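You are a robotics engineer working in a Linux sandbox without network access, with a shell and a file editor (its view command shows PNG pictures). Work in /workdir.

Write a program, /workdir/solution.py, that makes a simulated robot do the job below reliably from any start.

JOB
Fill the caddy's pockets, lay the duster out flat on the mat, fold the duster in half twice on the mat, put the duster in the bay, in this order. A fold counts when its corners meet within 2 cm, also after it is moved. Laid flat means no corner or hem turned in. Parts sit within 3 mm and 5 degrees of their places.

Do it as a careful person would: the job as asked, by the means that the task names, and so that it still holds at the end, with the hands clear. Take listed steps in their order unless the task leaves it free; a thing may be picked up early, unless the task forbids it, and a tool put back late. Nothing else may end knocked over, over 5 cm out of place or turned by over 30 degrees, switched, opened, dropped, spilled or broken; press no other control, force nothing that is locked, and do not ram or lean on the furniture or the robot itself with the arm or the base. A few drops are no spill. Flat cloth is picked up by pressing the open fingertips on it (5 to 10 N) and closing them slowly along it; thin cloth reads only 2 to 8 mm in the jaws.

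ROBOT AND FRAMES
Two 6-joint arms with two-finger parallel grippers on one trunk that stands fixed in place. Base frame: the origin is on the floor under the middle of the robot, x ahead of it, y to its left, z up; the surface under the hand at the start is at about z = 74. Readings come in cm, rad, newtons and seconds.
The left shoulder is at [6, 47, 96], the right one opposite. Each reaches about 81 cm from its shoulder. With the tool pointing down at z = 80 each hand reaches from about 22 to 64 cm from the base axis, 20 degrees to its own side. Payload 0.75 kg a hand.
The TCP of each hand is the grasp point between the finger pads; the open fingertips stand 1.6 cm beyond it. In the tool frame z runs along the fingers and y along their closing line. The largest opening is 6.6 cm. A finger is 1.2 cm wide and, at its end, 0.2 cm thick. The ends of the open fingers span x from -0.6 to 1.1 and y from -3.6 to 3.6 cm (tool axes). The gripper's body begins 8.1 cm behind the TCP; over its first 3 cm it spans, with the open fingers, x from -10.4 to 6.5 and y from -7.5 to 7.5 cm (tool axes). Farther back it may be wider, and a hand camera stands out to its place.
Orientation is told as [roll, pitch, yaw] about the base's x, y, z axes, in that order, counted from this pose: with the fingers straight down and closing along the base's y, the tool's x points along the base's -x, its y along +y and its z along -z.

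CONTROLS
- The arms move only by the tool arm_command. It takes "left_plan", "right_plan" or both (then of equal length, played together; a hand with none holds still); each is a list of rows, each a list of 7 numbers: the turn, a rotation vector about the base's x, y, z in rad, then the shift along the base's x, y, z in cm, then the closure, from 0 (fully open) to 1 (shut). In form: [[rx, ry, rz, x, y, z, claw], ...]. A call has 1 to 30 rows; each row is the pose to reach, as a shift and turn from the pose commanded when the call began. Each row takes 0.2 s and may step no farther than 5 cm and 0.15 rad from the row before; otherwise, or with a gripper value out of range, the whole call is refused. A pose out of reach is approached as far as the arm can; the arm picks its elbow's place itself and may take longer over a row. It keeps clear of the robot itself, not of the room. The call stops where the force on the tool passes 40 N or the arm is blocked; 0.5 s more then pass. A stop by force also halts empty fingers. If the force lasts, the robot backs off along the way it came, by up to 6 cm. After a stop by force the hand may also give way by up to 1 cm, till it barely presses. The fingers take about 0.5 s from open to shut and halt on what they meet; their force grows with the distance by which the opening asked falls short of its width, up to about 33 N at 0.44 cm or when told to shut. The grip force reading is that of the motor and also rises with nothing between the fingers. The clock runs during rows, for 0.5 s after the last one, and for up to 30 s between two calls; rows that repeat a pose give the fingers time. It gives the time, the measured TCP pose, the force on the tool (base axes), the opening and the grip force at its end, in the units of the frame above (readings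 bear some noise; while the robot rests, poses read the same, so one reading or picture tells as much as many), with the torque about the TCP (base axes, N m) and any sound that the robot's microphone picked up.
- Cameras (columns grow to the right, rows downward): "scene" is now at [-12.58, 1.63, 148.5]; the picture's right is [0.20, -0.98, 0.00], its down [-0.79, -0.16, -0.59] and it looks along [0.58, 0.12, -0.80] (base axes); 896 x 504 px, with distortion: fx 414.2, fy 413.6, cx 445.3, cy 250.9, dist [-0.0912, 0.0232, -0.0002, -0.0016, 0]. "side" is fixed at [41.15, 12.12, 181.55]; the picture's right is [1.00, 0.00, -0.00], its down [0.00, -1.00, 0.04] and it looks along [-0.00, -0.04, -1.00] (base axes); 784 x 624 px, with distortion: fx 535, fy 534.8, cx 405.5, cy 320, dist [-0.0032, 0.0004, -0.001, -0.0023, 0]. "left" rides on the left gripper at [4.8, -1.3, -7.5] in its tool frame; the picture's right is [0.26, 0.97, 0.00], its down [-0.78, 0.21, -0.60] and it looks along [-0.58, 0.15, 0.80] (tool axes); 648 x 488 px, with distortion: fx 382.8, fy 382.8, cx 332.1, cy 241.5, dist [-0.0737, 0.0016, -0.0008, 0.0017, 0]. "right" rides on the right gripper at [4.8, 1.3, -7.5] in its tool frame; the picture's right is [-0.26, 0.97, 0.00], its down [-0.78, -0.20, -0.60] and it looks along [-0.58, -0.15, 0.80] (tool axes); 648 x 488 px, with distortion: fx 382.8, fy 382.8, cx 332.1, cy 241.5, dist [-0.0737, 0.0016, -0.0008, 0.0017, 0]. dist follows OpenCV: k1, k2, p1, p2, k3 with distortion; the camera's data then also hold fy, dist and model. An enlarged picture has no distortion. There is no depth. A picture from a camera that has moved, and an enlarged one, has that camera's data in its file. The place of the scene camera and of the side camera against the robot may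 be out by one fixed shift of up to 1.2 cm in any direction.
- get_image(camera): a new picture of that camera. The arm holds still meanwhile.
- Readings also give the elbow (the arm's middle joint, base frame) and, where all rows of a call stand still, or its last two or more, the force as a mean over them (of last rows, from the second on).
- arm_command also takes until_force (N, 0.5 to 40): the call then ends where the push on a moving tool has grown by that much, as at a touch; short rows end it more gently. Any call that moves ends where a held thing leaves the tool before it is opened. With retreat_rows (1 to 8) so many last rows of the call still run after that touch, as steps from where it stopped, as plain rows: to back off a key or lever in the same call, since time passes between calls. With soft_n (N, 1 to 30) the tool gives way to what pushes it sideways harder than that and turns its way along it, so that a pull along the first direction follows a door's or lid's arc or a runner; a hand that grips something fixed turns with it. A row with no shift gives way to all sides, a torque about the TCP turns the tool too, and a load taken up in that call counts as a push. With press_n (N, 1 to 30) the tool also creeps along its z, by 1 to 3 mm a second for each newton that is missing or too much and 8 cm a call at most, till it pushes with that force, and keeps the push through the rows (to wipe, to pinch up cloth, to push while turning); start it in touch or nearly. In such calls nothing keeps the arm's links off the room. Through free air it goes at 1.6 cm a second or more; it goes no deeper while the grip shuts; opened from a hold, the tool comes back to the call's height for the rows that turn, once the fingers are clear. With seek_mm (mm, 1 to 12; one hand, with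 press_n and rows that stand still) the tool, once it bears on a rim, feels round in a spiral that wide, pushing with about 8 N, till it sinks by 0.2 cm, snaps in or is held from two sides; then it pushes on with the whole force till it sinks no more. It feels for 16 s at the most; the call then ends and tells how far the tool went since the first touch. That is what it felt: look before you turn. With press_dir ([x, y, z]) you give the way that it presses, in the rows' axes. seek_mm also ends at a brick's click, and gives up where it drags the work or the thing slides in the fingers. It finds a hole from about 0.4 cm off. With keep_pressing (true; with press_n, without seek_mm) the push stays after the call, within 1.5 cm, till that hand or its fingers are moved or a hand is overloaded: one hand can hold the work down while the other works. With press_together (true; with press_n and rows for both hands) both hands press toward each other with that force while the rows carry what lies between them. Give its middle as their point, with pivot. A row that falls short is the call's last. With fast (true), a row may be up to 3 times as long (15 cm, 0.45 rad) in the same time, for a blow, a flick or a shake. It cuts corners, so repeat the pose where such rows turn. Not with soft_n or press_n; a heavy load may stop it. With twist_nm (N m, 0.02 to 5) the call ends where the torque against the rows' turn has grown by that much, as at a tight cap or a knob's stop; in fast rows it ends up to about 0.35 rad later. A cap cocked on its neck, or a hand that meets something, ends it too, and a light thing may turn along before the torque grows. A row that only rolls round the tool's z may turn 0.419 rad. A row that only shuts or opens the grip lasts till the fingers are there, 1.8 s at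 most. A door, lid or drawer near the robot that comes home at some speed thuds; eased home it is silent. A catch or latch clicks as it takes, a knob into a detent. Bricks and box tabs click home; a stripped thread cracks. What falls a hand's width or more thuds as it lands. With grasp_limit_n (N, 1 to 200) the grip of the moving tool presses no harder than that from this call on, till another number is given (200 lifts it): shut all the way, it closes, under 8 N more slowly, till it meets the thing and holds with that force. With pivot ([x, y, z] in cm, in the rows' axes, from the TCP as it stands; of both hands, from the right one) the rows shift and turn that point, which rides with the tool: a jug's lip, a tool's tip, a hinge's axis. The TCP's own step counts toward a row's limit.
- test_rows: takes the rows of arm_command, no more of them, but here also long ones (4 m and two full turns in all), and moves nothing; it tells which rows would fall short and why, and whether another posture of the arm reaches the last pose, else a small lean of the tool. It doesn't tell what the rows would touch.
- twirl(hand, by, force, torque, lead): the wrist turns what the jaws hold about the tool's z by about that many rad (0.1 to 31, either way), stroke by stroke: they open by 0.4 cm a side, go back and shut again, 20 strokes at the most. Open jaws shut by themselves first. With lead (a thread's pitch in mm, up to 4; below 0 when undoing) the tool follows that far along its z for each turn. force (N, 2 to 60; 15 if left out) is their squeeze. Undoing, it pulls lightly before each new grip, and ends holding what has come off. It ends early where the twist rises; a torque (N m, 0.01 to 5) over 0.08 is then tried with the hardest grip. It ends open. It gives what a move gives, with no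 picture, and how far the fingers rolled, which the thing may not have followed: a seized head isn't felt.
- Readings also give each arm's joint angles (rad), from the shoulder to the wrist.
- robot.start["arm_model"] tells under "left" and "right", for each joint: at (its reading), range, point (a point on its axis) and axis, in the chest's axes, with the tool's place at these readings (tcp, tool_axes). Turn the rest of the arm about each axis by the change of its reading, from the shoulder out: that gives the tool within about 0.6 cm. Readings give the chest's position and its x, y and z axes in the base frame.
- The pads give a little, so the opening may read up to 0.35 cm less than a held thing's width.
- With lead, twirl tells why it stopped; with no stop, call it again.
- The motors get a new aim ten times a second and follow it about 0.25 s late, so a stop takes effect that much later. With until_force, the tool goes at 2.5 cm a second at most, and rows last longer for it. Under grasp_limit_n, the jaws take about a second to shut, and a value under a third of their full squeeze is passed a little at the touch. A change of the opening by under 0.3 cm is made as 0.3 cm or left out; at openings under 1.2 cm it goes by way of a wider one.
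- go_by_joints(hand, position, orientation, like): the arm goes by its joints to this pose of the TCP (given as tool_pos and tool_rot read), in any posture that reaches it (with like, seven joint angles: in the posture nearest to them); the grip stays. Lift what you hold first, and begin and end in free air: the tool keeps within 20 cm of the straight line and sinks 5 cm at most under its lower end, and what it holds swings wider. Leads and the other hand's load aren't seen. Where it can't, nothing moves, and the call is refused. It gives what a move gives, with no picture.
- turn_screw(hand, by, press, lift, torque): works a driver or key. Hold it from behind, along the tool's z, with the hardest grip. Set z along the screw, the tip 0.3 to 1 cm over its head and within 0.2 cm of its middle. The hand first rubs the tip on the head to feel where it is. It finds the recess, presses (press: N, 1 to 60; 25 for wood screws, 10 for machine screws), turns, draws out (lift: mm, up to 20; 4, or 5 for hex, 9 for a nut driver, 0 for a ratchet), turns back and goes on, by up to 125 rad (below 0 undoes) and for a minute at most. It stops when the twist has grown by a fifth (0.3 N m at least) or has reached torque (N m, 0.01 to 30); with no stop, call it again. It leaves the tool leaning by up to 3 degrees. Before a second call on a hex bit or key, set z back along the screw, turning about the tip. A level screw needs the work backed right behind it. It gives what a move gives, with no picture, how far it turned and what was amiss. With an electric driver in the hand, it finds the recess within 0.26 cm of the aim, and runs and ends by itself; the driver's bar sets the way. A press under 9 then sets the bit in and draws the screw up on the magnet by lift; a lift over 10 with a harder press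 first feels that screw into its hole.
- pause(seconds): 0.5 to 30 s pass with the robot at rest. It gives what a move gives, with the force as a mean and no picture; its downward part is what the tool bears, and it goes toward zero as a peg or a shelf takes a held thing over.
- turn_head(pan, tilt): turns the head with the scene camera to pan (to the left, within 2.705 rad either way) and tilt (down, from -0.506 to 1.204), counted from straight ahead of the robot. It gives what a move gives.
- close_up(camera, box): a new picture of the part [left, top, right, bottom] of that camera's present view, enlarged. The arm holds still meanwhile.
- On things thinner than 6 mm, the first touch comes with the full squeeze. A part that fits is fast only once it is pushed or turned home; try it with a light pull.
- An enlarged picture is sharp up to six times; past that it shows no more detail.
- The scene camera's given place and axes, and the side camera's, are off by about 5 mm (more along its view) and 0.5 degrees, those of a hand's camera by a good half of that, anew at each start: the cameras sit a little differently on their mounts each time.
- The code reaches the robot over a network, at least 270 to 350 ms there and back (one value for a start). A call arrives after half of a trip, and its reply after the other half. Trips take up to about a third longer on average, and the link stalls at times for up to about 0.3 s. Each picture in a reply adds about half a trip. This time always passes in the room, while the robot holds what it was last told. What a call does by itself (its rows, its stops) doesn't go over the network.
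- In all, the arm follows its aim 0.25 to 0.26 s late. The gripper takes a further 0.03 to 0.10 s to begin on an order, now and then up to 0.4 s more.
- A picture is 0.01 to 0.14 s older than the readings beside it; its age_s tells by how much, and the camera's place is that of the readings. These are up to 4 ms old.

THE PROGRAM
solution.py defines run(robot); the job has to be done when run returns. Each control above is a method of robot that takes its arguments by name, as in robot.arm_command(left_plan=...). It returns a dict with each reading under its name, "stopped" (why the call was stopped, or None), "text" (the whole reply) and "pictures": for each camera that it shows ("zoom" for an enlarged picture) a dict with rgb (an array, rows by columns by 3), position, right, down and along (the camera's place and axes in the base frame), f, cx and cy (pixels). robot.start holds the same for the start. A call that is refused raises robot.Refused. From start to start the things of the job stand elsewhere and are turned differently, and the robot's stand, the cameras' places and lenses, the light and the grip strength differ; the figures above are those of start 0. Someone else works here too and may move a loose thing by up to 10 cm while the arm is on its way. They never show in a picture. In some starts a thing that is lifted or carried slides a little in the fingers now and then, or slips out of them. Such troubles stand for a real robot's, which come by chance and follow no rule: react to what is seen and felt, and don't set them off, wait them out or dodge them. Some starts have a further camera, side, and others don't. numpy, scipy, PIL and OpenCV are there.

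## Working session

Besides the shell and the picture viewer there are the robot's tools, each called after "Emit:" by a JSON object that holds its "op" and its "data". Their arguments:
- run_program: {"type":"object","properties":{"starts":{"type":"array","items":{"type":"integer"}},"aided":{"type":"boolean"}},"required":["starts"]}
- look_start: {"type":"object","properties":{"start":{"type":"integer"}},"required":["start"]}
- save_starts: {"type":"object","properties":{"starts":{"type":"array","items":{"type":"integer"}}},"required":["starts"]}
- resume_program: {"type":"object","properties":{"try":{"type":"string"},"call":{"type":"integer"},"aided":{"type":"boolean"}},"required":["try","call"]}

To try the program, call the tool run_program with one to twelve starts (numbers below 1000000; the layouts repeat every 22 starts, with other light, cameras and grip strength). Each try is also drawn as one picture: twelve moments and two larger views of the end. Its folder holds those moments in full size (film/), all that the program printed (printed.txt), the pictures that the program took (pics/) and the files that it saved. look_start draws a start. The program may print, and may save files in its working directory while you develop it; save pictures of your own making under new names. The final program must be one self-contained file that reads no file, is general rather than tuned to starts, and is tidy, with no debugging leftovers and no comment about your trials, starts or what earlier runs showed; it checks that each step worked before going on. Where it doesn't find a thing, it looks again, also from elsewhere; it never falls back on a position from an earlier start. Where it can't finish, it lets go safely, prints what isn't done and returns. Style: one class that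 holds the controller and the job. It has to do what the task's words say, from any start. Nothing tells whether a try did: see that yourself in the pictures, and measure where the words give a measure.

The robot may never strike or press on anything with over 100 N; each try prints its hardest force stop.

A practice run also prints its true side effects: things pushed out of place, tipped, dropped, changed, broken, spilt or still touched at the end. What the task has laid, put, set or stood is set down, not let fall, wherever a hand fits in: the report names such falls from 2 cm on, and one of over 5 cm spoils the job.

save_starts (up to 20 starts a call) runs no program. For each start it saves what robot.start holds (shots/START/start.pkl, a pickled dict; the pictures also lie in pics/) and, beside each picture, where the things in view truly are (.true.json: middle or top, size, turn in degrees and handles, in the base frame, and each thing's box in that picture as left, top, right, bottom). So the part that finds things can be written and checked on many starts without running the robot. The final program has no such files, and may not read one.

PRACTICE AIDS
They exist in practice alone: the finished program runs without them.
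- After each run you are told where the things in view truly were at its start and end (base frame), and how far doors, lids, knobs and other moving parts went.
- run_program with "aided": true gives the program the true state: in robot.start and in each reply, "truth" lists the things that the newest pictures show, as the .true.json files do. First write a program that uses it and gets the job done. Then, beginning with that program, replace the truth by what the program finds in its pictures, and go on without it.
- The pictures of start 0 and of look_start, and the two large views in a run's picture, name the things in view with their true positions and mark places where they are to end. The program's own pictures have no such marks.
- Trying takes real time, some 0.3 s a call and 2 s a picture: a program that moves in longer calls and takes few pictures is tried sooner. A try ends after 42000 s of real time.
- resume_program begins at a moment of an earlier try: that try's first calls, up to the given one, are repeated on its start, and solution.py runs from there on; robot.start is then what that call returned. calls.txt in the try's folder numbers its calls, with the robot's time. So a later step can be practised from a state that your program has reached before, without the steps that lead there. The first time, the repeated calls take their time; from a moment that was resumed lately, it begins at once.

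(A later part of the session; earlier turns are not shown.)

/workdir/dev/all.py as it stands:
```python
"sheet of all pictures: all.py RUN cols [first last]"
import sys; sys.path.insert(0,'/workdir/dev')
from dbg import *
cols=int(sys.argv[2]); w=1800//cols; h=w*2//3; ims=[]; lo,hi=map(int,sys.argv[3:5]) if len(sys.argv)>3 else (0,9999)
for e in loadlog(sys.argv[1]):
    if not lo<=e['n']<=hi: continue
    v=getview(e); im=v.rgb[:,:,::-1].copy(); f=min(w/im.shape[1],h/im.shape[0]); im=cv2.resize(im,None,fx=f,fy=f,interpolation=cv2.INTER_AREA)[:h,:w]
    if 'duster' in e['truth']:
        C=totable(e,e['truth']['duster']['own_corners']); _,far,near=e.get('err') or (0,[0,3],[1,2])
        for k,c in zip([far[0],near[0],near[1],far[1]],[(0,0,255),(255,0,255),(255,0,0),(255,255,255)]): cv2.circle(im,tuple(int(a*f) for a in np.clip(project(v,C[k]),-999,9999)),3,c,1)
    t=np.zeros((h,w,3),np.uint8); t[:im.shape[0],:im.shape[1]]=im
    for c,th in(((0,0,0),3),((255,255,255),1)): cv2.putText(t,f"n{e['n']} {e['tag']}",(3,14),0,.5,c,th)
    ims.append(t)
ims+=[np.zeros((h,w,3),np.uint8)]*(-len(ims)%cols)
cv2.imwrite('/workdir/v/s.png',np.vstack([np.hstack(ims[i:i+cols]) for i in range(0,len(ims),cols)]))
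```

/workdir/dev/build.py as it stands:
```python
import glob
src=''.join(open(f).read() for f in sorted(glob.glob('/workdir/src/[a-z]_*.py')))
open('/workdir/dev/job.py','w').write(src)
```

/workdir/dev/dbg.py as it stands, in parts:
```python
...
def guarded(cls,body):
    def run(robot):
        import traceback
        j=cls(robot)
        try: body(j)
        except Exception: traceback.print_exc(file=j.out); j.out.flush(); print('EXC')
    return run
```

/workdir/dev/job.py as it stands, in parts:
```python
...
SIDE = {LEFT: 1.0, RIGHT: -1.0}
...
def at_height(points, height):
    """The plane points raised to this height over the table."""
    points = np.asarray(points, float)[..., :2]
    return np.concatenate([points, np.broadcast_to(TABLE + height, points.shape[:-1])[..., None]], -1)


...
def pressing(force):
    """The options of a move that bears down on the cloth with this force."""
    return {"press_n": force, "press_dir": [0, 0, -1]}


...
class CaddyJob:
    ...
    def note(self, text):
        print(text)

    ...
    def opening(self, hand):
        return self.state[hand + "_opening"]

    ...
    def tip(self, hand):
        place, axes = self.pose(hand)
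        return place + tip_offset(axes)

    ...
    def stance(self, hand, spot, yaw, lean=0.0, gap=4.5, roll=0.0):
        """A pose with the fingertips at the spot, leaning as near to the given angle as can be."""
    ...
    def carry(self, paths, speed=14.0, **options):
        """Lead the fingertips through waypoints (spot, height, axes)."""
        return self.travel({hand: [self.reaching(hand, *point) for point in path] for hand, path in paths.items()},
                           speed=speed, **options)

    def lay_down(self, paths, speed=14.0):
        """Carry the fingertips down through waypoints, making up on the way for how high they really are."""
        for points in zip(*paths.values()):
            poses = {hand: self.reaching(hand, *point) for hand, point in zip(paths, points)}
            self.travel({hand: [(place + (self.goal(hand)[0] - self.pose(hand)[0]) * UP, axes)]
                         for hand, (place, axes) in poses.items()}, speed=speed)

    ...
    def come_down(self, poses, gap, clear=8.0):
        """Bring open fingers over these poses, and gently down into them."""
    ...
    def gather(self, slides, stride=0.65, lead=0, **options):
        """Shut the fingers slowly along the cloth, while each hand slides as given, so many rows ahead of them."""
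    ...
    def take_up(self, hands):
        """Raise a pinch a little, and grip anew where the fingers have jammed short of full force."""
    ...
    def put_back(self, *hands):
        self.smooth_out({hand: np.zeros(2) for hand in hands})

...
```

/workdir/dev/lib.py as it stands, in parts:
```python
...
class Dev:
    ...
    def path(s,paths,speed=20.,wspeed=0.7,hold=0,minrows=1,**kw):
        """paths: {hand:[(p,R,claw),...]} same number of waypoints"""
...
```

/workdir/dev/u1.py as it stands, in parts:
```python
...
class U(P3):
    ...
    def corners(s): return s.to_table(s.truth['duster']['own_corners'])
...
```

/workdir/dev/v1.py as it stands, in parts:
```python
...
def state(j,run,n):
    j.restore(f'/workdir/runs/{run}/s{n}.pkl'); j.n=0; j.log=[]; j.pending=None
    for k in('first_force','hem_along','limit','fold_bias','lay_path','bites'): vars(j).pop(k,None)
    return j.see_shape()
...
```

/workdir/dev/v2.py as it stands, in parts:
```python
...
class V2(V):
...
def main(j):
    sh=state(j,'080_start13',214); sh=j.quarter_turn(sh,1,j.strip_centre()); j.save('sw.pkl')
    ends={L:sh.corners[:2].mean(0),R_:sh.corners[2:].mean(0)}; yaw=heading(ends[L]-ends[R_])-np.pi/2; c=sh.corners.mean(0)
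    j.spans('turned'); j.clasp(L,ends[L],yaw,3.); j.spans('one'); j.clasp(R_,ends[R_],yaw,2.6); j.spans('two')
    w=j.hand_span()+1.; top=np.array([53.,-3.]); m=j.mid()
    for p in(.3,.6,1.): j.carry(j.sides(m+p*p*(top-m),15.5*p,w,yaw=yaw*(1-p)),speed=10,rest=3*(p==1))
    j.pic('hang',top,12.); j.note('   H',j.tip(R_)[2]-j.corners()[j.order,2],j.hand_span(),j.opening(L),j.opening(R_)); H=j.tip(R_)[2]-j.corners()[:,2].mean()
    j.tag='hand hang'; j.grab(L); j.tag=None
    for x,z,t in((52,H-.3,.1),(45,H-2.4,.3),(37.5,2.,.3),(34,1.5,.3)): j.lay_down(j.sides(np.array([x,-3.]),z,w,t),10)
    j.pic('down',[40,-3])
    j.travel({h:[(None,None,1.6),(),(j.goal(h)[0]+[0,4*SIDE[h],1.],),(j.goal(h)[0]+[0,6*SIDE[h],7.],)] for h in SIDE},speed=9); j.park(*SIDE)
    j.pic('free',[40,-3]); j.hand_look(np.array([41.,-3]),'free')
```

```bash
cd /workdir; cat src/b_cloth.py src/d_ctrl.py
```

```text
# ---------------------------------------------------------------- the duster

CLOTH = 29.3
TIME_LIMIT = 3000.0
WIDE_GAP = 6.5
OUTLINE_STEP = 0.25
WAYS_TO_REACH = sorted(product(0.075 * np.arange(-3, 11), np.arange(0, 1.1, 0.06), (0, 0.1, 0.25)),
                       key=lambda way: np.dot(np.abs(way), [0.45, 1, 3]))
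CORNER_WEIGHTS = [4.0, 0.8, -0.9, -3.0, -2.0, 1.9, -3.2]


def pressing(force):
    """The options of a move that bears down on the cloth with this force."""
    return {"press_n": force, "press_dir": [0, 0, -1]}


def yellowness(view):
    red, green, blue = np.moveaxis(colours(view).smooth, -1, 0)
    return (np.minimum(red, green) - blue - 1.5 * np.maximum(0.68 * red - green, 0)) / (red + green + blue + 25)


def find_duster(view, region, height=0.2):
    """The largest yellow patch within these corners, as an even, counter-clockwise outline at this height."""
    score = yellowness(view)
    inside = np.zeros(score.shape, np.uint8)
    rim = np.linspace(region, np.roll(region, -1, 0), 12, axis=1).reshape(-1, 2)
    cv2.fillPoly(inside, [project(view, at_height(rim, 1.0)).astype(np.int32)], 1)
    labels, count = ndimage.label((score > 0.095) & (inside > 0))
    if not count:
        return None
    patch = labels == np.bincount(labels[labels > 0]).argmax()
    mask = ndimage.binary_dilation(patch, iterations=4) & (score > 0.45 * np.median(score[patch]))
    pixels = max(cv2.findContours(mask.astype(np.uint8), cv2.RETR_EXTERNAL, cv2.CHAIN_APPROX_NONE)[0], key=len)[:, 0]
    spots = ndimage.gaussian_filter1d(on_level(view, pixels, height)[:, :2], 1.5, axis=0, mode="wrap")
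    area = cv2.contourArea(spots.astype(np.float32), True)
    if abs(area) < 60:
        return None
    spots = np.vstack([spots, spots[:1]])[::int(np.sign(area))]
    run = np.r_[0, np.cumsum(norm(np.diff(spots, axis=0)))]
    outline = np.stack([np.interp(np.arange(0, run[-1], OUTLINE_STEP), run, row) for row in spots.T], -1)
    moments = cv2.moments(outline.astype(np.float32))
    return Bag(outline=outline, area=abs(area), view=view, whole=bool(in_picture(view, pixels).all()),
               shape=fit_shape(outline), centre=np.array([moments["m10"], moments["m01"]]) / moments["m00"])


def depth_in(outline, points):
    """How far plane points lie inside an outline; below zero outside."""
    flat = np.reshape(points, (-1, 2))
    distances = cdist(flat, outline)
    nearest = distances.argmin(1)
    inward = across(np.roll(outline, -2, 0) - np.roll(outline, 2, 0))[nearest]
    return (distances.min(1) * np.sign(np.sum((flat - outline[nearest]) * inward, -1))).reshape(np.shape(points)[:-1])


def bends(outline, reach):
    """How far the outline turns left at each point, between chords of this length."""
    steps = int(round(reach / OUTLINE_STEP))
    before, after = outline - np.roll(outline, steps, 0), np.roll(outline, -steps, 0) - outline
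    return np.arctan2(np.sum(across(before) * after, -1), np.sum(before * after, -1))


def bulge(outline, first, last):
    """How far the outline strays from its chord between two of its points."""
    run = np.roll(outline, -first, 0)[:(last - first) % len(outline) + 1]
    return float(np.abs((run - run[0]) @ across(unit(run[-1] - run[0]))).max())


def cloth_near(duster, spot, radius, step):
    """Pixels of the cloth round a spot, clear of its outline."""
    offsets = np.mgrid[-radius:radius:step, -radius:radius:step].reshape(2, -1).T
    points = spot + offsets[norm(offsets) < radius]
    depth = depth_in(duster.outline, points)
    return project(duster.view, at_height(points[depth >= min(0.35, depth.max())], 0.2))


def lightness(view):
    smooth = colours(view).smooth
    return cv2.GaussianBlur(np.log(smooth[..., 0] + smooth[..., 1] + 10), (0, 0), 0.6)


def outline_tips(duster, laid):
    """The points of the outline, each with the odds that it is one of the duster's own corners.

    A corner is crisp and evenly lit, and lies far from where the duster was last held. The end of
    a fold is blunt, has a grey sheen, or has an inner edge running into it.
    """
    outline, light = duster.outline, lightness(duster.view)
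    slope, yellow = np.hypot(*np.gradient(light)), yellowness(duster.view)
    whole = cloth_near(duster, duster.centre, 20, 0.7)
    plain_slope, plain_yellow = (np.median(sample(image, whole, 0)) for image in (slope, yellow))
    trailing = np.zeros(len(outline)) if laid is None else cdist(outline, np.linspace(*laid, 30)).min(1)
    fine, middle = bends(outline, 0.5), bends(outline, 2.0)
    sharp = bends(outline, 0.75) + middle
    tips = []
    for index in np.nonzero((sharp == ndimage.maximum_filter1d(sharp, 19, mode="wrap")) & (middle > 0.5))[0]:
        close, wide = (cloth_near(duster, outline[index], radius, 0.2) for radius in (2.0, 4.0))
        rough = np.ptp(np.percentile(sample(light, wide, 0), [3, 97]))
        signs = [min(fine[index], 1.3), min(middle[index], 1.6),
                 np.log(np.percentile(sample(slope, close, 0), 97) / plain_slope + 0.01),
                 1 - np.percentile(sample(yellow, close, 0), 5) / plain_yellow, rough,
                 trailing[index] / max(trailing.max(), 1), 1]
        tips.append(Bag(index=int(index), spot=outline[index], rough=rough, signs=signs,
                        odds=float(1 / (1 + np.exp(-np.dot(CORNER_WEIGHTS, signs))))))
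    return tips


def pair_merit(duster, a, b):
    """What a pass from two tips is worth: most when they are the ends of one hem."""
    length = norm(a.spot - b.spot)
    strays = min(bulge(duster.outline, a.index, b.index), bulge(duster.outline, b.index, a.index))
    hem = np.exp(-(strays / 2.0) ** 2) * min(length / 27, 1) ** 2 * (length < CLOTH + 2)
    both, neither = a.odds * b.odds, (1 - a.odds) * (1 - b.odds)
    return (both * (0.85 + 0.15 * hem if length < CLOTH + 2 else 0.55)
            + (1 - both - neither) * (0.3 + 0.4 * hem) + neither * 0.15)


def fit_rectangle(outline):
    """The rectangle that follows most of an outline."""
    centre, size, angle = cv2.minAreaRect(outline.astype(np.float32))
    yaw = wrap(np.radians(angle), np.pi / 2)
    size = size if abs(wrap(np.radians(angle), np.pi)) <= np.pi / 4 else size[::-1]
    a = least_squares(lambda a: (np.abs((outline - a[:2]) @ about_z(a[4])[:2, :2]) - a[2:4]).max(1),
                      np.r_[centre, np.array(size) / 2, yaw], loss="soft_l1", f_scale=0.15).x
    return Bag(centre=a[:2], size=2 * a[2:4], yaw=a[4])


def fit_side(outline, start, end):
    """The line, as a point and a direction, that the outline follows midway between these two points."""
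    along = (outline - start) @ unit(end - start) / norm(end - start)
    aside = (outline - start) @ across(unit(end - start))
    near = (np.abs(along - 0.5) < 0.34) & (np.abs(aside) < 4)
    if near.sum() >= 8:
        line = least_squares(lambda a: a[0] + a[1] * along[near] - aside[near], [0, 0], loss="soft_l1", f_scale=0.15).x
        start, end = np.array([start, end]) + np.cumsum(line)[:, None] * across(unit(end - start))
    return start, unit(end - start)


def fit_shape(outline):
    """The four straight sides of an outline. Corners run far left, near left, near right, far right."""
    shape = fit_rectangle(outline)
    box = square(shape.centre, shape.size / 2, shape.yaw)
    lines = [fit_side(outline, *ends) for ends in zip(box, np.roll(box, -1, 0))]
    shape.corners = np.array([a + u * np.linalg.lstsq(np.stack([u, -v], 1), b - a, rcond=None)[0][0]
                              for (a, u), (b, v) in zip(lines[-1:] + lines[:-1], lines)])
    sides = np.roll(shape.corners, -1, 0) - shape.corners
    shape.sides, shape.blunt = norm(sides), cdist(shape.corners, outline).min(1)
    shape.skew = float(np.abs(np.sum(unit(sides) * unit(np.roll(sides, 1, 0)), 1)).max())
    shape.stray = float(np.abs(np.min([(outline - a) @ across(u) for a, u in lines], 0)).max())
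    return shape


def has_shape(shape, depth, width, within):
    """Whether a shape is a whole rectangle of about this size along x and along y."""
    errors = np.r_[shape.sides - [depth, width, depth, width], shape.blunt, shape.stray, 7 * shape.skew]
    return bool(np.abs(errors).max() < within)


def is_flat(shape):
    return has_shape(shape, CLOTH, CLOTH, 1.15)


def is_strip(shape):
    """Whether a shape is that of the duster with its halves square on one another, the crease toward the robot."""
    depths, lengths = shape.sides[::2], shape.sides[1::2]
    return bool(np.abs(depths - 14.35).max() < 1.15 and depths.sum() < 29.6 and np.abs(lengths - 29.6).max() < 0.8
                and shape.blunt.max() < 1.2 and shape.stray < 1.3 and shape.skew < 0.09)


def is_packet(shape):
    return has_shape(shape, CLOTH / 2 + 0.5, CLOTH / 2, 2.6)


def bisector(shape, corner):
    """The way from a corner into the shape."""
    return unit(unit(np.roll(shape.corners, -corner, 0)[[1, -1]] - shape.corners[corner]).sum(0))


def standing_corner(duster, shape):
    """Which corner of an otherwise open duster stands up, as its shaded face shows, or None."""
    if np.abs(shape.sides - CLOTH).max() > 1.6 or np.sort(shape.blunt)[1] > 1.15:
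        return None
    light = lightness(duster.view)
    plain = np.median(sample(light, cloth_near(duster, duster.centre, 20, 0.7), 0))
    for corner in np.argsort(-shape.blunt):
        near = cloth_near(duster, shape.corners[corner] + (shape.blunt[corner] + 0.8) * bisector(shape, corner), 2.6, 0.15)
        if 1.15 <= shape.blunt[corner] < 3.2 and np.percentile(sample(light, near, 0), 2) < plain - 0.08:
            return int(corner)
    return None


# ---------------------------------------------------------------- the job

class CaddyJob:
    """The controller of the two arms and the cameras, and the job that they do."""

    def __init__(self, robot):
        self.robot = robot
        self.state = robot.start
        chest = np.array(self.state["chest position"], float)
        self.arms = {hand: arm_shape(self.state["arm_model"][hand], chest, SIDE[hand]) for hand in SIDE}
        self.aim = {hand: self.reading(hand) for hand in SIDE}
        self.gap = {hand: self.state[hand + "_opening"] for hand in SIDE}
        self.frame = {name: view_of(picture) for name, picture in self.state["pictures"].items()}
        self.scene_fix = (np.eye(3), np.zeros(3))
        self.shots = {hand: [] for hand in SIDE}
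        self.mat = None
        self.caddy = None
        self.found = {}
        self.doubted = set()
        self.handled = Counter()
        self.laid = None
        self.dice = np.random.default_rng(0)

    # ------------------------------------------------------------ moving

    def call(self, control, **arguments):
        reply = getattr(self.robot, control)(**arguments)
        if "left_tool_pos" in reply:
            self.state = reply
        return reply

    def note(self, text):
        print(text)

    def reading(self, hand):
        return (np.array(self.state[hand + "_tool_pos"], float),
                Rotation.from_euler("xyz", self.state[hand + "_tool_rot"]).as_matrix() @ DOWNWARD)

    def pose(self, hand):
        """Where the tool really is."""
        return true_pose(self.arms[hand], *self.reading(hand))

    def goal(self, hand):
        """Where the tool is told to be; it trails this by friction and load."""
        return true_pose(self.arms[hand], *self.aim[hand])

    def opening(self, hand):
        return self.state[hand + "_opening"]

    def travel(self, paths, speed=18.0, rows=1, rest=0, **options):
        """Lead hands through waypoints (place, axes, gap); None keeps a value. True unless stopped."""
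        route = [{hand: (*self.goal(hand), self.gap[hand]) for hand in paths}]
        for points in zip(*paths.values()):
            ends = {hand: [old if new is None else new for old, new in zip(route[-1][hand], (*point, None, None, None))]
                    for hand, point in zip(paths, points)}
            route += rows_between(self.arms, route[-1], ends, speed * ROW_TIME, 0.13, rows)
        plan, last = [], {hand: (*self.aim[hand], self.gap[hand]) for hand in paths}
        for row in route[1:]:
            ends = {hand: (*motor_pose(self.arms[hand], place, axes), gap) for hand, (place, axes, gap) in row.items()}
            plan += rows_between(self.arms, last, ends, 4.9, 0.146, 1)
            last = ends
        plan += plan[-1:] * rest
        return all(self.play(plan[first:first + 30], options) for first in range(0, len(plan), 30))

    def play(self, rows, options):
        plans = {hand + "_plan": [] for hand in rows[0]}
        for row in rows:
            for hand, (place, axes, gap) in row.items():
                change = np.r_[turn_of(axes @ self.aim[hand][1].T), place - self.aim[hand][0]]
                plans[hand + "_plan"].append([*change.tolist(), float(np.clip(1 - gap / FULL_GAP, 0, 1))])
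        reply = self.call("arm_command", **plans, **options)
        stopped = reply["stopped"] or "out of reach" in reply["text"]
        if stopped:
            self.call("pause", seconds=0.5)
        for hand, (place, axes, gap) in rows[-1].items():
            self.aim[hand] = self.reading(hand) if stopped else (place, axes)
            self.gap[hand] = gap
        return not stopped

    def move(self, hand, place=None, axes=None, gap=None, **options):
        return self.travel({hand: [(place, axes, gap)]}, **options)

    def shift(self, hand, offset, **options):
        return self.move(hand, self.goal(hand)[0] + offset, **options)

    def making_up(self, hand, pose):
        """The command for a pose, with what the tool now lacks of its command added."""
        now, goal = self.pose(hand), self.goal(hand)
        return goal[0] + pose[0] - now[0], pose[1] @ now[1].T @ goal[1]

    def steer(self, hand, pose, **options):
        return self.move(hand, *self.making_up(hand, pose), rest=1, **options)

    def park(self, *hands):
        """Take hands up and out of the scene camera's view of the table."""
        paths = {}
        for hand in hands:
            place, axes = self.goal(hand)
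            home = self.arms[hand].shoulder + [24.0, 6.0 * SIDE[hand], 6.0]
            above = np.r_[place[:2], max(place[2], TABLE + 15)]
            paths[hand] = [(above, axes), (), (home, tool_axes(0.0), FULL_GAP)]
        self.travel(paths, speed=22, rest=1)
        for hand in hands:
            if norm(self.reading(hand)[0] - self.aim[hand][0]) > 1.2:
                self.call("pause", seconds=0.5)
                self.aim[hand] = self.reading(hand)

    # ------------------------------------------------------------ looking

    def grab(self, camera, box=None):
        if box is None:
            self.frame[camera] = view_of(self.call("get_image", camera=camera)["pictures"][camera])
            return self.frame[camera]
        return view_of(self.call("close_up", camera=camera, box=box)["pictures"]["zoom"])

    def levelled(self, view):
        rotation, shift = self.scene_fix
        return posed(view, view.place + shift, rotation @ view.axes)

    def scene(self, points=None):
        """A picture of the scene camera: all of its view, or enlarged round these points."""
        if points is None:
            return self.levelled(self.grab("scene"))
        whole = self.levelled(self.frame["scene"])
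        pixels = project(whole, points).reshape(-1, 2)
        size = np.array(whole.rgb.shape[1::-1])
        low = np.clip(pixels.min(0), 0, size - 40)
        high = np.clip(pixels.max(0), low + 39, size)
        return self.levelled(self.grab("scene", [int(value) for value in np.r_[low, high]]))

    def shoot(self, hand):
        return Bag(view=self.grab(hand), reading=self.reading(hand))

    def glance(self, hand):
        return hand_view(self.arms[hand], self.shoot(hand))

    # ------------------------------------------------------------ calibrating

    def find_table(self):
        """Face the mat and level the scene camera on it."""
        for pan, tilt in ((-0.1, 0.9), (0.4, 0.8), (-0.6, 0.8), (0.0, 0.6)):
            self.call("turn_head", pan=pan, tilt=tilt)
            self.call("pause", seconds=0.5)
            self.mat = find_mat(self.scene())
            if self.mat is None:
                continue
            view = self.scene(at_height(square(self.mat.centre, 22), 0.0))
            found = align_to_mat(view, self.mat, at_height(self.mat.centre, 0.0), True)
            if found:
                self.scene_fix = (found[0].axes @ view.axes.T, found[0].place - view.place)
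                return True
        return False

    def mat_viewpoints(self, hand, count):
        """Poses, as unlike one another as can be, from which the hand's camera sees the mat."""
        arm, rng, poses = self.arms[hand], np.random.default_rng(0), []
        for _ in range(4000):
            place = at_height(self.mat.centre + rng.uniform([-22, -40], [12, 40]), rng.uniform(17, 27))
            axes = tool_axes(heading(place - arm.shoulder) + rng.uniform(-1.3, 1.3), rng.uniform(-0.3, 0.7))
            sight = axes @ [-0.45, 0, 0.89]
            spot = place[:2] - sight[:2] * (place[2] - TABLE + 3) / sight[2]
            if (np.abs(spot - self.mat.centre).max() < 14 and place[0] > 27 and place[1] * SIDE[hand] > -14
                    and reaches(arm, place, axes, 1.5)):
                poses.append((place, axes))
        angles = np.array([inverse(arm, *pose) for pose in poses]) * [2, 1, 1, 1, 1, 0.6]
        chosen = [int(norm(angles - np.median(angles, 0)).argmin())]
        while len(chosen) < count:
            chosen.append(int(norm(angles[:, None] - angles[chosen]).min(1).argmax()))
        order = chosen[:1]
        while len(order) < count:
            order.append(min(set(chosen) - set(order), key=lambda k: norm(angles[k] - angles[order[-1]])))
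        return [poses[k] for k in order]

    def refit_arm(self, hand):
        """Find the joint offsets, base shift and camera mount that explain all pictures of the mat."""
        arm, shots = self.arms[hand], self.shots[hand]
        doubt = np.repeat([0.04, 0.04, 0.9, 0.3, 0.006], 3)

        def residuals(errors):
            parts = [errors / doubt]
            for shot in shots:
                view = hand_view(arm, shot, errors)
                parts += [turn_of(view.axes @ shot.true.axes.T) / 0.0015, (view.place - shot.true.place) / 0.06]
            return np.concatenate(parts)

        fit = least_squares(residuals, arm.errors, loss="soft_l1", f_scale=2.0, x_scale=doubt)
        arm.errors = fit.x
        return float(np.median(np.abs(fit.fun[15:])))

    def calibrate(self, hand):
        arm = self.arms[hand]
        for place, axes in self.mat_viewpoints(hand, 8):
            self.move(hand, place, axes, FULL_GAP, speed=22, rest=3)
            shot = self.shoot(hand)
            found = align_to_mat(hand_view(arm, shot), self.mat, self.pose(hand)[0], len(self.shots[hand]) < 3)
            if found:
                shot.true = found[0]
                self.shots[hand].append(shot)
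                spread = self.refit_arm(hand)
        return len(self.shots[hand]) >= 5 and spread < 1.5
```

```bash
cd /workdir; grep -n "press_n\|pressing(\|force=" dev/[qrtxyz]*.py dev/f_old.py | cut -c1-210 | head -60; cat dev/pa.py dev/dbg.py dev/show.sh
```

```text
dev/q5.py:19:    def slide(s,h,spot,by,force=3,tag=''):
dev/q5.py:23:        s.travel({h:[(g,)]*4+[(g+level(by)*k,) for k in np.linspace(.2,1,5)]+[(g+level(by),)]},press_n=force,press_dir=[0,0,-1])
dev/q5.py:32:        j.slide(h,top-[2.2,2.2],err+.4*unit(err),force=(3,3,6)[k],tag=str(k))
dev/q6.py:6:        g=s.goal(h)[0]; s.travel({h:[(g,None,gap)]*4+[(g,None,w) for w in np.r_[np.arange(gap-step,to,-step),to]]},press_n=force,press_dir=[0,0,-1])
dev/q6.py:8:        g=s.goal(h)[0]; s.travel({h:[(g,None,w) for w in np.linspace(s.gap[h],gap,6)]},press_n=force,press_dir=[0,0,-1])
dev/q6.py:17:    j.gather({h:0.},press_n=12,press_dir=[0,0,-1]); j.look(h,'shut',c); j.take_up([h]); j.look(h,'up',c)
dev/q7.py:3:    def nip(s,h,spot,yaw,gap=6.5,force=3,slide=0.,roll=0.,floor=0.,tag='nip'):
dev/q7.py:6:        s.travel({h:rows([gap]*4+list(np.arange(gap-.65,1.6,-.65))+[1.3,.55,0.])},press_n=force,press_dir=[0,0,-1])
dev/r10.py:7:    def scoop2(s,sh,pin,force=3,h=R_):
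dev/r10.py:11:        s.travel({h:[(place+level((gap-a)/2*v),None,g) for g,a in zip(G,S)]},press_n=force,press_dir=[0,0,-1]); s.take_up([h]); s.pic('scoop %.1f'%pin,sh.centre)
dev/r10.py:14:        s.come_down({h:pose},gap,5.); s.gather({h:0.},press_n=3,press_dir=[0,0,-1]); s.take_up([h]); s.pic('pleat',sh.centre)
dev/r2.py:13:        s.travel({h:[(),(),(),(s.goal(h)[0]-level(SIDE[h]*(wide-narrow+.4)*v),)] for h in SIDE},speed=4,rest=2,press_n=3,press_dir=[0,0,-1])
dev/r3.py:6:    def swivel(s,h,centre,angle,target,force=3):
dev/r3.py:11:        s.travel({h:[(),(),()]+[(p+off,fix@a) for p,a in P[1:]]},speed=5,rest=1,press_n=force,press_dir=[0,0,-1])
dev/r3.py:15:    def nip2(s,P,force=3):
dev/r3.py:16:        s.come_down(P,WIDE_GAP,6.); s.gather({h:0. for h in P},press_n=force,press_dir=[0,0,-1]); s.take_up(P)
dev/r3.py:24:    def turn_to(s,sh,angle,target,force=5):
dev/r4.py:4:    def nip2(s,P,force=3,gap=WIDE_GAP):
dev/r4.py:5:        s.come_down(P,gap,6.); s.gather({h:0. for h in P},press_n=force,press_dir=[0,0,-1]); s.take_up(P)
dev/r5.py:3:    def turn_to(s,sh,angle,target,force=3):
dev/r6.py:5:        s.come_down({h:pose},WIDE_GAP,5.); s.gather({h:0.},press_n=force,press_dir=[0,0,-1]); s.take_up([h]); s.pic(tag+' held',spot)
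dev/r7.py:4:        s.come_down({h:pose},gap,6.); s.gather({h:0.},press_n=force,press_dir=[0,0,-1]); s.take_up([h])
dev/r8.py:7:        s.travel({h:[(),(),(),(s.goal(h)[0]-level(SIDE[h]*(h==mover)*(2*(wide-narrow)+.4)*v),)] for h in SIDE},speed=4,rest=2,press_n=3,press_dir=[0,0,-1])
dev/r9.py:4:    def bite(s,h,spot,line,narrow,force=3,tag='bite'):
dev/r9.py:7:        s.travel({h:[(None,None,g) for g in [WIDE_GAP]*4+list(np.linspace(WIDE_GAP,narrow,8)[1:])]},rest=1,press_n=force,press_dir=[0,0,-1])
dev/x1.py:33:        if d: s.travel({h:[(s.goal(h)[0]+np.r_[d*way+[0,.5*SIDE[h]],0],)] for h in SIDE},speed=8,rest=1,press_n=3,press_dir=[0,0,-1])
dev/x1.py:55:        s.travel({h:[(),(),(),(s.goal(h)[0]+drags[h]+.4*unit(drags[h]),)] for h in SIDE},speed=3,rest=2,press_n=2,press_dir=[0,0,-1]); s.park(*SIDE)
dev/x2.py:46:                s.come_down(poses,4.2); s.gather2(poses,press_n=4,press_dir=[0,0,-1]); s.take_up(poses); s.glance(L); s.glance(R_)
dev/x4.py:78:                s.come_down(poses,4.2); s.gather2(poses,press_n=4,press_dir=[0,0,-1]); s.take_up(poses)
dev/x4.py:119:        s.travel({h:[(),(),(),(s.goal(h)[0]+drags[h]+.5*unit(drags[h]),)] for h in SIDE},speed=3,rest=2,press_n=1.5,press_dir=[0,0,-1])
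dev/x4.py:143:            s.come_down({far:p.B},6.5); s.glance(far); s.gather([far],**(dict(press_n=3,press_dir=[0,0,-1]) if kind=='P' else {}))
dev/y1.py:6:        s.travel({h:[(place+slide*pose[1][:,1]*(gap-g)/2,None,g) for g in steps]},press_n=force,press_dir=[0,0,-1]); F=s.state[h+'_wrist_force'][2]; o=s.opening(h); z=s.tip(h)[2]-74
dev/z1.py:20:        s.first_force,s.hem_along=s.pin; k=super().open_further(d,passes); s.first_force=4; s.note('PASS',k); return k
dev/f_old.py:94:            self.gather(empty, press_n=4, press_dir=[0, 0, -1])
from cl3 import *
TN=dict(zip([p.name for p in PARTS],['small screw pot','spare push switch','spare lock relay','fuse case','pocket torch','pocket line tester','lens cleaner bottle']))
class P3(D3):
    def tr(s,p):
        t=s.truth.get(TN[p.name]); return t and f"true {s.to_table(t['centre'])[:2]} foot {t['foot_top_z'][0]-74:.1f} yaw {t['yaw']} tilt {t['tilt']}"
    def survey(s):
        s.tag='survey'; ok=super().survey(); s.log[-1]['found']=dict(s.found); s.log[-1]['caddy']=s.caddy; s.dump(); s.save(f's{s.n}.pkl')
        s.note('SURVEY',''.join('S' if s.is_seated(p) else '-' if p.name not in s.found else 'u' if s.found[p.name][1][2,2]>.9 else 'F' for p in PARTS),s.caddy and s.caddy[0][:2])
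        for p in PARTS:
            t=s.truth.get(TN[p.name])
            if t and (p.name not in s.found or t['tilt']>3 or norm(placed(s.found[p.name],p.height/2*UP)-s.to_table(t['centre']))>.3): s.note('   !!',p.name,s.found.get(p.name,[0])[0],s.tr(p))
        return ok
    def move_part(s,pl):
        s.note('MOVE',pl.part.name,pl.hand,'seat' if pl.rim else 'aside',f'cost {pl.cost:.1f} lean {np.degrees(np.arcsin(-pl.grip[1][2,0])):.0f} w {pl.width}',s.found[pl.part.name][0][:2],pl.target[0][:2]); s.tag='pick '+pl.part.name; super().move_part(pl)
    def pick(s,pl):
        h=super().pick(pl); s.note('  picked',h,pl.held and pl.held[0]-undone(pl.grip)[0],s.opening(pl.hand),s.tr(pl.part)); s.tag='put '+pl.part.name; return h
    def check_hold(s,pl,v):
        held=pl.held; h=super().check_hold(pl,v); s.log[-1].update(held=held,held2=pl.held,caddy=s.caddy,hand=pl.hand); s.dump(); return h
    def put(s,pl,*a):
        ok=super().put(pl,*a); s.note('  put',ok,s.opening(pl.hand)); return ok
    def recognise(s,v,h):
        old=set(s.found); super().recognise(v,h)
        if s.log[-1]['cam']!='scene': s.note('  handlook',set(s.found)-old)
import sys,time,pickle,os
from job import *
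np.set_printoptions(precision=2, suppress=True, linewidth=200)
cv2.setNumThreads(1)
class Dbg(CaddyJob):
    def __init__(s,robot):
        s.out=open('log.txt','w'); s.n=0; s.t0=time.time(); s.truth={}; s.log=[]; s.tag=None
        st=robot.start
        if 'arm_model' not in st:
            s.robot=robot; return
        s.keep(st); super().__init__(robot)
    def keep(s,r):
        for t in r.get('truth') or []: s.truth[t['name']]=t
    def call(s,c,**k):
        r=super().call(c,**k); s.n+=1; s.keep(r)
        if r.get('stopped') and 'until_force' not in k: s.note('   STOPPED '+str(r['stopped']))
        if c in('get_image','close_up'):
            P=next(iter(r['pictures'].values()))
            s.log.append(dict(n=s.n,cam=k['camera'],tag=s.tag,pic={a:b for a,b in P.items() if a!='rgb'},read={a:b for a,b in s.state.items() if a not in('pictures','text','truth')},truth=dict(s.truth),fix=s.scene_fix,arms={h:Bag(**vars(a)) for h,a in s.arms.items()},mat=s.mat,gap=dict(s.gap)))
            pickle.dump(s.log,open('log.pkl','wb'))
        return r
    def note(s,*a): print(f"[{s.n}|p{len(s.log)}|t{s.state['t']:.0f}|r{time.time()-s.t0:.0f}]",*a,file=s.out,flush=True)
    def show(s,tag,*hs):
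        s.note(tag,*(f"{h[0]}: p={s.pose(h)[0]} e={s.pose(h)[0]-s.goal(h)[0]} F={s.state[h+'_wrist_force']} o={s.opening(h)} g={s.state[h+'_grasp_force']}" for h in hs))
    def side(s,pts):
        w=s.frame['side']; px=project(w,pts).reshape(-1,2); size=np.array(w.rgb.shape[1::-1])
        lo=np.clip(px.min(0),0,size-40); hi=np.clip(px.max(0),lo+39,size)
        return s.grab('side',[int(v) for v in np.r_[lo,hi]])
    def save(s,name=None):
        d={k:v for k,v in vars(s).items() if k not in('robot','out','log','shots')}
        pickle.dump(d,open(name or f'state{s.n}.pkl','wb')); s.note('saved state')
    def restore(s,name):
        st=s.robot.start; vars(s).update(pickle.load(open(name,'rb'))); s.t0=time.time(); s.shots={h:[] for h in SIDE}
    def off(s):
        "table frame minus true frame, at the mat"
        return np.r_[s.mat.centre-np.array(s.truth['mat']['top'][:2]),0]
    def to_table(s,P):
        P=np.array(P,float); m=np.array(s.truth['mat']['top']); return (P-m)@about_z(s.mat.yaw).T+at_height(s.mat.centre,0.)
    def dus(s,tag=''):
        d=s.truth['duster']; s.note('duster',tag,d['own_corners'],'open',d['lies_open'],'top',d['top_z']); return s.to_table(d['own_corners'])
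def box(c,r,h=0.):
    return at_height(np.array(c)[:2]+r*np.array([[1,1],[1,-1],[-1,1],[-1,-1.]]),h)
def loadlog(run):
    import glob
    run=sorted(glob.glob(f'/workdir/runs/{run}' if 'start' in run else f'/workdir/runs/{run}*'))[0]
    log=pickle.load(open(run+'/log.pkl','rb')); fs=[f for f in sorted(glob.glob(run+'/pics/*.png'),key=lambda f:int(os.path.basename(f).split('_')[0])) if not os.path.basename(f).startswith('000')]
    for e,f in zip(log,fs[len(fs)-len(log):] if 0<len(fs)-len(log)<3 else fs): e['file']=f
    return log
def getview(e):
    v=view_of({**e['pic'],'rgb':cv2.imread(e['file'])[:,:,::-1].copy()}); h=e['cam']
    if h=='scene': return posed(v,v.place+e['fix'][1],e['fix'][0]@v.axes)
    if h=='side': return v
    return hand_view(e['arms'][h],Bag(view=v,reading=getread(e,h)))
def getread(e,h): return np.array(e['read'][h+'_tool_pos']),Rotation.from_euler('xyz',e['read'][h+'_tool_rot']).as_matrix()@DOWNWARD
def getpose(e,h): return true_pose(e['arms'][h],*getread(e,h))
def totable(e,P):
    m=np.array(e['truth']['mat']['top']); return (np.array(P,float)-m)@about_z(e['mat'].yaw).T+at_height(e['mat'].centre,0.)
L,R_=LEFT,RIGHT
def start_no(): 
    import re
    return int(re.search(r'start(\d+)',os.getcwd()).group(1))
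def setup(j):
    f=f'/workdir/cache/{start_no()}.pkl'; os.makedirs('/workdir/cache',exist_ok=True)
    j.park(L,R_)
    if os.path.exists(f):
        j.mat,j.scene_fix,errs,j.frame['scene']=pickle.load(open(f,'rb')); j.call('turn_head',pan=-0.1,tilt=0.9)
        for h in SIDE: j.arms[h].errors=errs[h]
    else:
        assert j.find_table()
        for h in (R_,L):
            j.tag='cal'; ok=j.calibrate(h); a=j.arms[h].errors
            j.note(h,ok,len(j.shots[h]),'%.2f'%j.refit_arm(h),np.degrees(a[:6]),a[6:12],np.degrees(a[12:])); j.park(h)
        j.frame['scene'].maps.clear()
        pickle.dump((j.mat,j.scene_fix,{h:j.arms[h].errors for h in SIDE},j.frame['scene']),open(f,'wb'))
    j.tag=None
def guarded(cls,body):
    def run(robot):
        import traceback
        j=cls(robot)
        try: body(j)
        except Exception: traceback.print_exc(file=j.out); j.out.flush(); print('EXC')
    return run
cd /workdir; date; R=$(ls runs | tail -1); echo $R; cut -c1-230 runs/$R/log.txt; python3 dev/all.py $R ${1:-3}
```

```bash
cd /workdir; cut -c1-220 runs/082_start13/log.txt; python3 dev/sel.py 3 '082_start13:probe (turned|one|two)'; grep -n "def tool_axes" -A12 src/a_geom.py; grep -n "def tip_offset" -A14 src/a_geom.py
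```

```text
[1|p1|t445|r2] LOOK 0.49 at [-4.1   1.82] [14.01 29.86 14.11 30.13] 0 [0.59 0.26 0.15 0.79] 0.64 0.03 true 0.49 top 1.9 [29.0, 1.3, 29.6, 0.2, 29.7, 28.9]
[4|p1|t453|r10]   at r e=[0.11 0.22 0.24] lean=0 F=2.0
[7|p2|t461|r30] LOOK 0.50 at [-1.72  7.74] [29.24 14.56 29.85 14.34] -36 [0.57 0.43 0.71 0.19] 1.25 0.05 true 0.52 top 1.9 [28.2, 1.3, 29.0, 0.2, 29.0, 28.2]
[10|p2|t469|r42]   at r e=[0.04 0.08 0.04] lean=0 F=1.7
[13|p3|t476|r69] LOOK 0.51 at [-1.81  8.05] [29.37 14.88 29.61 14.76] -7 [0.56 0.36 0.72 0.09] 1.42 0.03 true 0.51 top 1.9 [28.4, 1.2, 29.1, 0.2, 29.1, 28.4]
[14|p4|t476|r70] ERR turned max 29.1 top 1.9 [ 0.  -0.1] [28.73 -4.51] [28.22 -3.41]
[14|p4|t476|r70]    spans outer 28.4 inner 29.1
[17|p4|t485|r81]   at l e=[ 0.08 -0.22  0.22] lean=-1 F=2.2
[18|p4|t488|r93]    STOPPED stopped in row 10 (left hand): the held thing left the tool; the commanded pose is now the measured one
[20|p4|t491|r105]   clasped [43.33  1.6  74.18] 0.24 28.3 meant [42.77  1.03]
[22|p4|t494|r122]   rolled [42.94  1.75 74.68] 0.24 27.4
[23|p5|t494|r125] ERR one max 27.6 top 3.1 [-0.6 -0.7] [26.92 -3.32] [24.31 -0.84]
[23|p5|t494|r125]    spans outer 24.3 inner 27.6
[26|p5|t501|r161]   at r e=[0.02 0.03 0.02] lean=-1 F=1.1
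[27|p5|t505|r180]   clasped [41.65 -8.34 73.98] 0.19 28.1 meant [41.49 -8.1 ]
[29|p5|t508|r199]   rolled [41.04 -8.23 74.65] 0.19 27.8
[30|p6|t508|r202] ERR two max 28.2 top 3.2 [-0.6 -0.6] [27.42 -3.62] [24.61 -0.83]
[30|p6|t508|r202]    spans outer 24.6 inner 28.2
[34|p7|t513|r234] ERR hang max 22.5 top 17.2 [ -2.2  -15.02] [ 6.14 -6.46] [9.59 2.16]
[34|p7|t513|r234]    H [10.97 14.87 14.87  6.47] 10.178738852643058 0.24 0.19
[40|p9|t521|r279] ERR down max 14.7 top 4.9 [ -1.8  -14.61] [ 7.67 -9.75] [ 2.61 -2.08]
[43|p10|t528|r297] ERR free max 15.2 top 4.8 [ -2.9  -14.92] [  6.77 -10.75] [ 2.32 -2.38]
[45|p11|t532|r303] ERR hand max 15.2 top 4.8 [ -2.9  -14.92] [  6.77 -10.75] [ 2.32 -2.38]
[46|p11|t536|r307]   hand [13.32 19.9  17.66 20.29] [0.29 2.06 2.93 3.34] 2.25 0.48
94:def tool_axes(yaw, lean=0.0, roll=0.0):
95-    """A tool that faces yaw and closes across it, with its fingers leaning forward and rolled to the left."""
96-    return about_z(yaw) @ turn([roll, 0, 0]) @ about_y(np.pi - lean)
97-
98-
99-# ---------------------------------------------------------------- kinematics
100-
101-def arm_shape(model, chest, side):
102-    """Link lengths of an arm, with room for the errors that the calibration finds."""
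103-    point, tcp = np.array(model["point"]), np.array(model["tcp"])
104-    upper = point[3] - point[1]
105-    slope = np.arctan2(upper[:2] @ toward(-side * model["at"][0]), upper[2])
106-    return Bag(side=side, shoulder=point[1] + chest, upper=norm(upper), crank=slope - model["at"][1],
201:def tip_offset(axes):
202-    """From the TCP to the point midway between the fingertips' lowest edges."""
203-    return axes @ (TIP + [0.6 * np.clip(-axes[2, 0] / 0.2, -1, 1), 0, 0])
204-
205-
206-def tip_pose(spot, axes):
207-    return spot - tip_offset(axes), axes
208-
209-
210-# ---------------------------------------------------------------- cameras
211-
212-def view_of(picture):
213-    u, _, vt = np.linalg.svd(np.stack([picture["right"], picture["down"], picture["along"]], 1))
214-    return Bag(rgb=picture["rgb"], axes=u @ vt, place=np.array(picture["position"], float),
215-               focal=np.array([picture["f"], picture.get("fy", picture["f"])], float),
```

View /workdir/v/s.png

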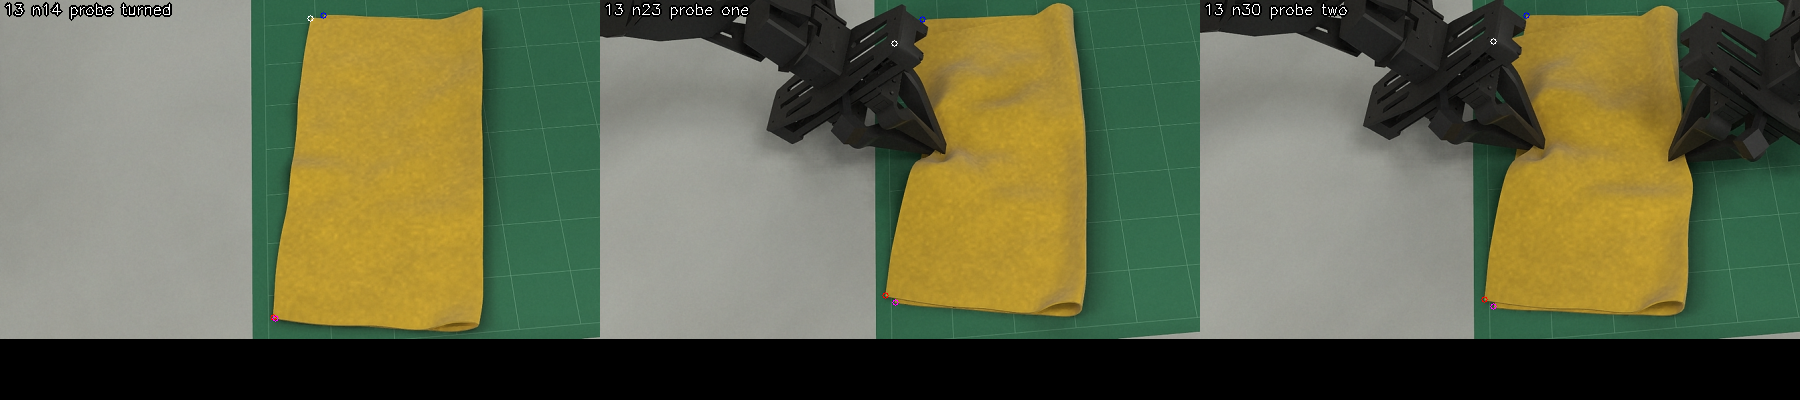

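```bash
cd /workdir; cat > dev/w1.py <<'EOF'
from v2 import *
def variant():
    for k in range(100):
        try: os.mkdir(f'/tmp/var_{k}'); return k
        except FileExistsError: pass
class W(V2):
    def zs(s,tag):
        C=s.corners(); s.note(tag,'top/bottom z',[(round(C[a,2]-74,1),round(C[b,2]-74,1)) for a,b in zip(s.near,s.far)],'o',s.opening(L),s.opening(R_),'off',[ (C[a]-C[b])[:2] for a,b in zip(s.near,s.far)])
    def corner_pinch(s,h,sh,F,gap=4.5,inset=1.3):
        c=sh.corners[0 if h==L else 3]; spot=c+[-inset,-SIDE[h]*(gap/2+1.)]
        pose=s.stance(h,at_height(spot,.3),sh.yaw)
        s.come_down({h:pose},gap,5.); s.gather({h:0.},**pressing(F)); s.note('  F',F,s.state[h+'_wrist_force'],s.tip(h)[2]-74,s.opening(h)); s.take_up([h])
        s.carry({h:[(s.tip(h)[:2]+[-1,-SIDE[h]*1.],6.,pose[1])]},speed=8,rest=1); s.pic('F%d'%F,spot,4.); s.zs('F%d'%F)
        s.lay_down({h:[(spot,1.,pose[1])]},8); s.put_back(h)
def main(j):
    k=variant(); j.note('variant',k,time.time())
    sh=state(j,'080_start13',214); j.zs('start')
    a,b=((10,20),(15,28))[k%2]
    j.corner_pinch(L,sh,a); j.corner_pinch(R_,sh,b); j.note(time.time())
EOF
rm -rf /tmp/var_*; cat > solution.py <<'EOF'
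import sys; sys.path.insert(0,'/workdir/dev')
from w1 import *
run=guarded(W,main)
EOF
python3 dev/build.py; python3 -c "import solution"
```

```text
(no output)
```

Emit:
{"op": "resume_program", "data": {"try": "080_start13", "call": 214, "aided": true}}

```text
start 13: the program ran to its end; ended at 508 s after 24 calls; force stops 0; side effects: none; picture: runs/083_start13/film.png
truly, at the start (base frame, cm): lens cleaner bottle middle [37.5, -38.2, 78.8], turned -21.0 degrees; pocket line tester middle [43.2, -41.3, 77.4], turned -94.0 degrees; pocket torch middle [62.9, -43.1, 77.8], turned -32.0 degrees; fuse case middle [31.1, -31.7, 75.8], turned 34.0 degrees; spare lock relay middle [45.8, -33.5, 75.9], turned 110.0 degrees; spare push switch middle [60.8, -34.4, 75.8], turned -40.0 degrees; small screw pot middle [27.8, -39.3, 76.0], turned -7.0 degrees; duster middle [50.4, 15.9, 75.9], its own corners [[53.9, 23.5, 74.1], [53.9, 15.9, 74.1], [42.9, 4.3, 74.1], [55.6, 15.5, 74.6]], 24% lying open; mat top [44.6, -11.0, 74.0], turned -90.0 degrees; bay top [50.6, -57.5, 74.4], turned -90.0 degrees; service caddy middle [43.8, -57.5, 75.2], turned -90.0 degrees
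truly, at the end (base frame, cm): lens cleaner bottle middle [37.6, -50.8, 79.2], turned -21.0 degrees; pocket line tester middle [37.6, -57.6, 77.8], turned -90.0 degrees; pocket torch middle [37.6, -64.4, 78.2], turned -137.0 degrees; fuse case middle [31.0, -50.1, 76.2], turned -91.0 degrees; spare lock relay middle [31.0, -55.4, 76.3], turned 90.0 degrees; spare push switch middle [30.9, -59.9, 76.2], turned 50.0 degrees; small screw pot middle [30.9, -64.9, 76.4], turned -82.0 degrees; duster middle [41.1, -9.7, 74.4], its own corners [[47.5, 2.2, 74.2], [49.9, -22.1, 74.1], [47.1, -24.9, 74.1], [47.4, 4.2, 74.1]], 49% lying open; mat top [44.6, -11.0, 74.0], turned -90.0 degrees; bay top [50.6, -57.5, 74.4], turned -90.0 degrees; service caddy middle [43.8, -57.5, 75.2], turned -90.0 degrees
```

Emit:
{"op": "resume_program", "data": {"try": "080_start13", "call": 214, "aided": true}}

```text
start 13: the program ran to its end; ended at 503 s after 26 calls; force stops 0; side effects: none; picture: runs/084_start13/film.png
truly, at the start (base frame, cm): lens cleaner bottle middle [37.5, -38.2, 78.8], turned -21.0 degrees; pocket line tester middle [43.2, -41.3, 77.4], turned -94.0 degrees; pocket torch middle [62.9, -43.1, 77.8], turned -32.0 degrees; fuse case middle [31.1, -31.7, 75.8], turned 34.0 degrees; spare lock relay middle [45.8, -33.5, 75.9], turned 110.0 degrees; spare push switch middle [60.8, -34.4, 75.8], turned -40.0 degrees; small screw pot middle [27.8, -39.3, 76.0], turned -7.0 degrees; duster middle [50.4, 15.9, 75.9], its own corners [[53.9, 23.5, 74.1], [53.9, 15.9, 74.1], [42.9, 4.3, 74.1], [55.6, 15.5, 74.6]], 24% lying open; mat top [44.6, -11.0, 74.0], turned -90.0 degrees; bay top [50.6, -57.5, 74.4], turned -90.0 degrees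; service caddy middle [43.8, -57.5, 75.2], turned -90.0 degrees
truly, at the end (base frame, cm): lens cleaner bottle middle [37.6, -50.8, 79.2], turned -21.0 degrees; pocket line tester middle [37.6, -57.6, 77.8], turned -90.0 degrees; pocket torch middle [37.6, -64.4, 78.2], turned -137.0 degrees; fuse case middle [31.0, -50.1, 76.2], turned -91.0 degrees; spare lock relay middle [31.0, -55.4, 76.3], turned 90.0 degrees; spare push switch middle [30.9, -59.9, 76.2], turned 50.0 degrees; small screw pot middle [30.9, -64.9, 76.4], turned -82.0 degrees; duster middle [41.4, -9.3, 74.4], its own corners [[47.9, 4.7, 74.2], [50.0, -22.1, 74.2], [47.4, -24.2, 74.1], [48.4, 4.1, 74.1]], 51% lying open; mat top [44.6, -11.0, 74.0], turned -90.0 degrees; bay top [50.6, -57.5, 74.4], turned -90.0 degrees; service caddy middle [43.8, -57.5, 75.2], turned -90.0 degrees
```

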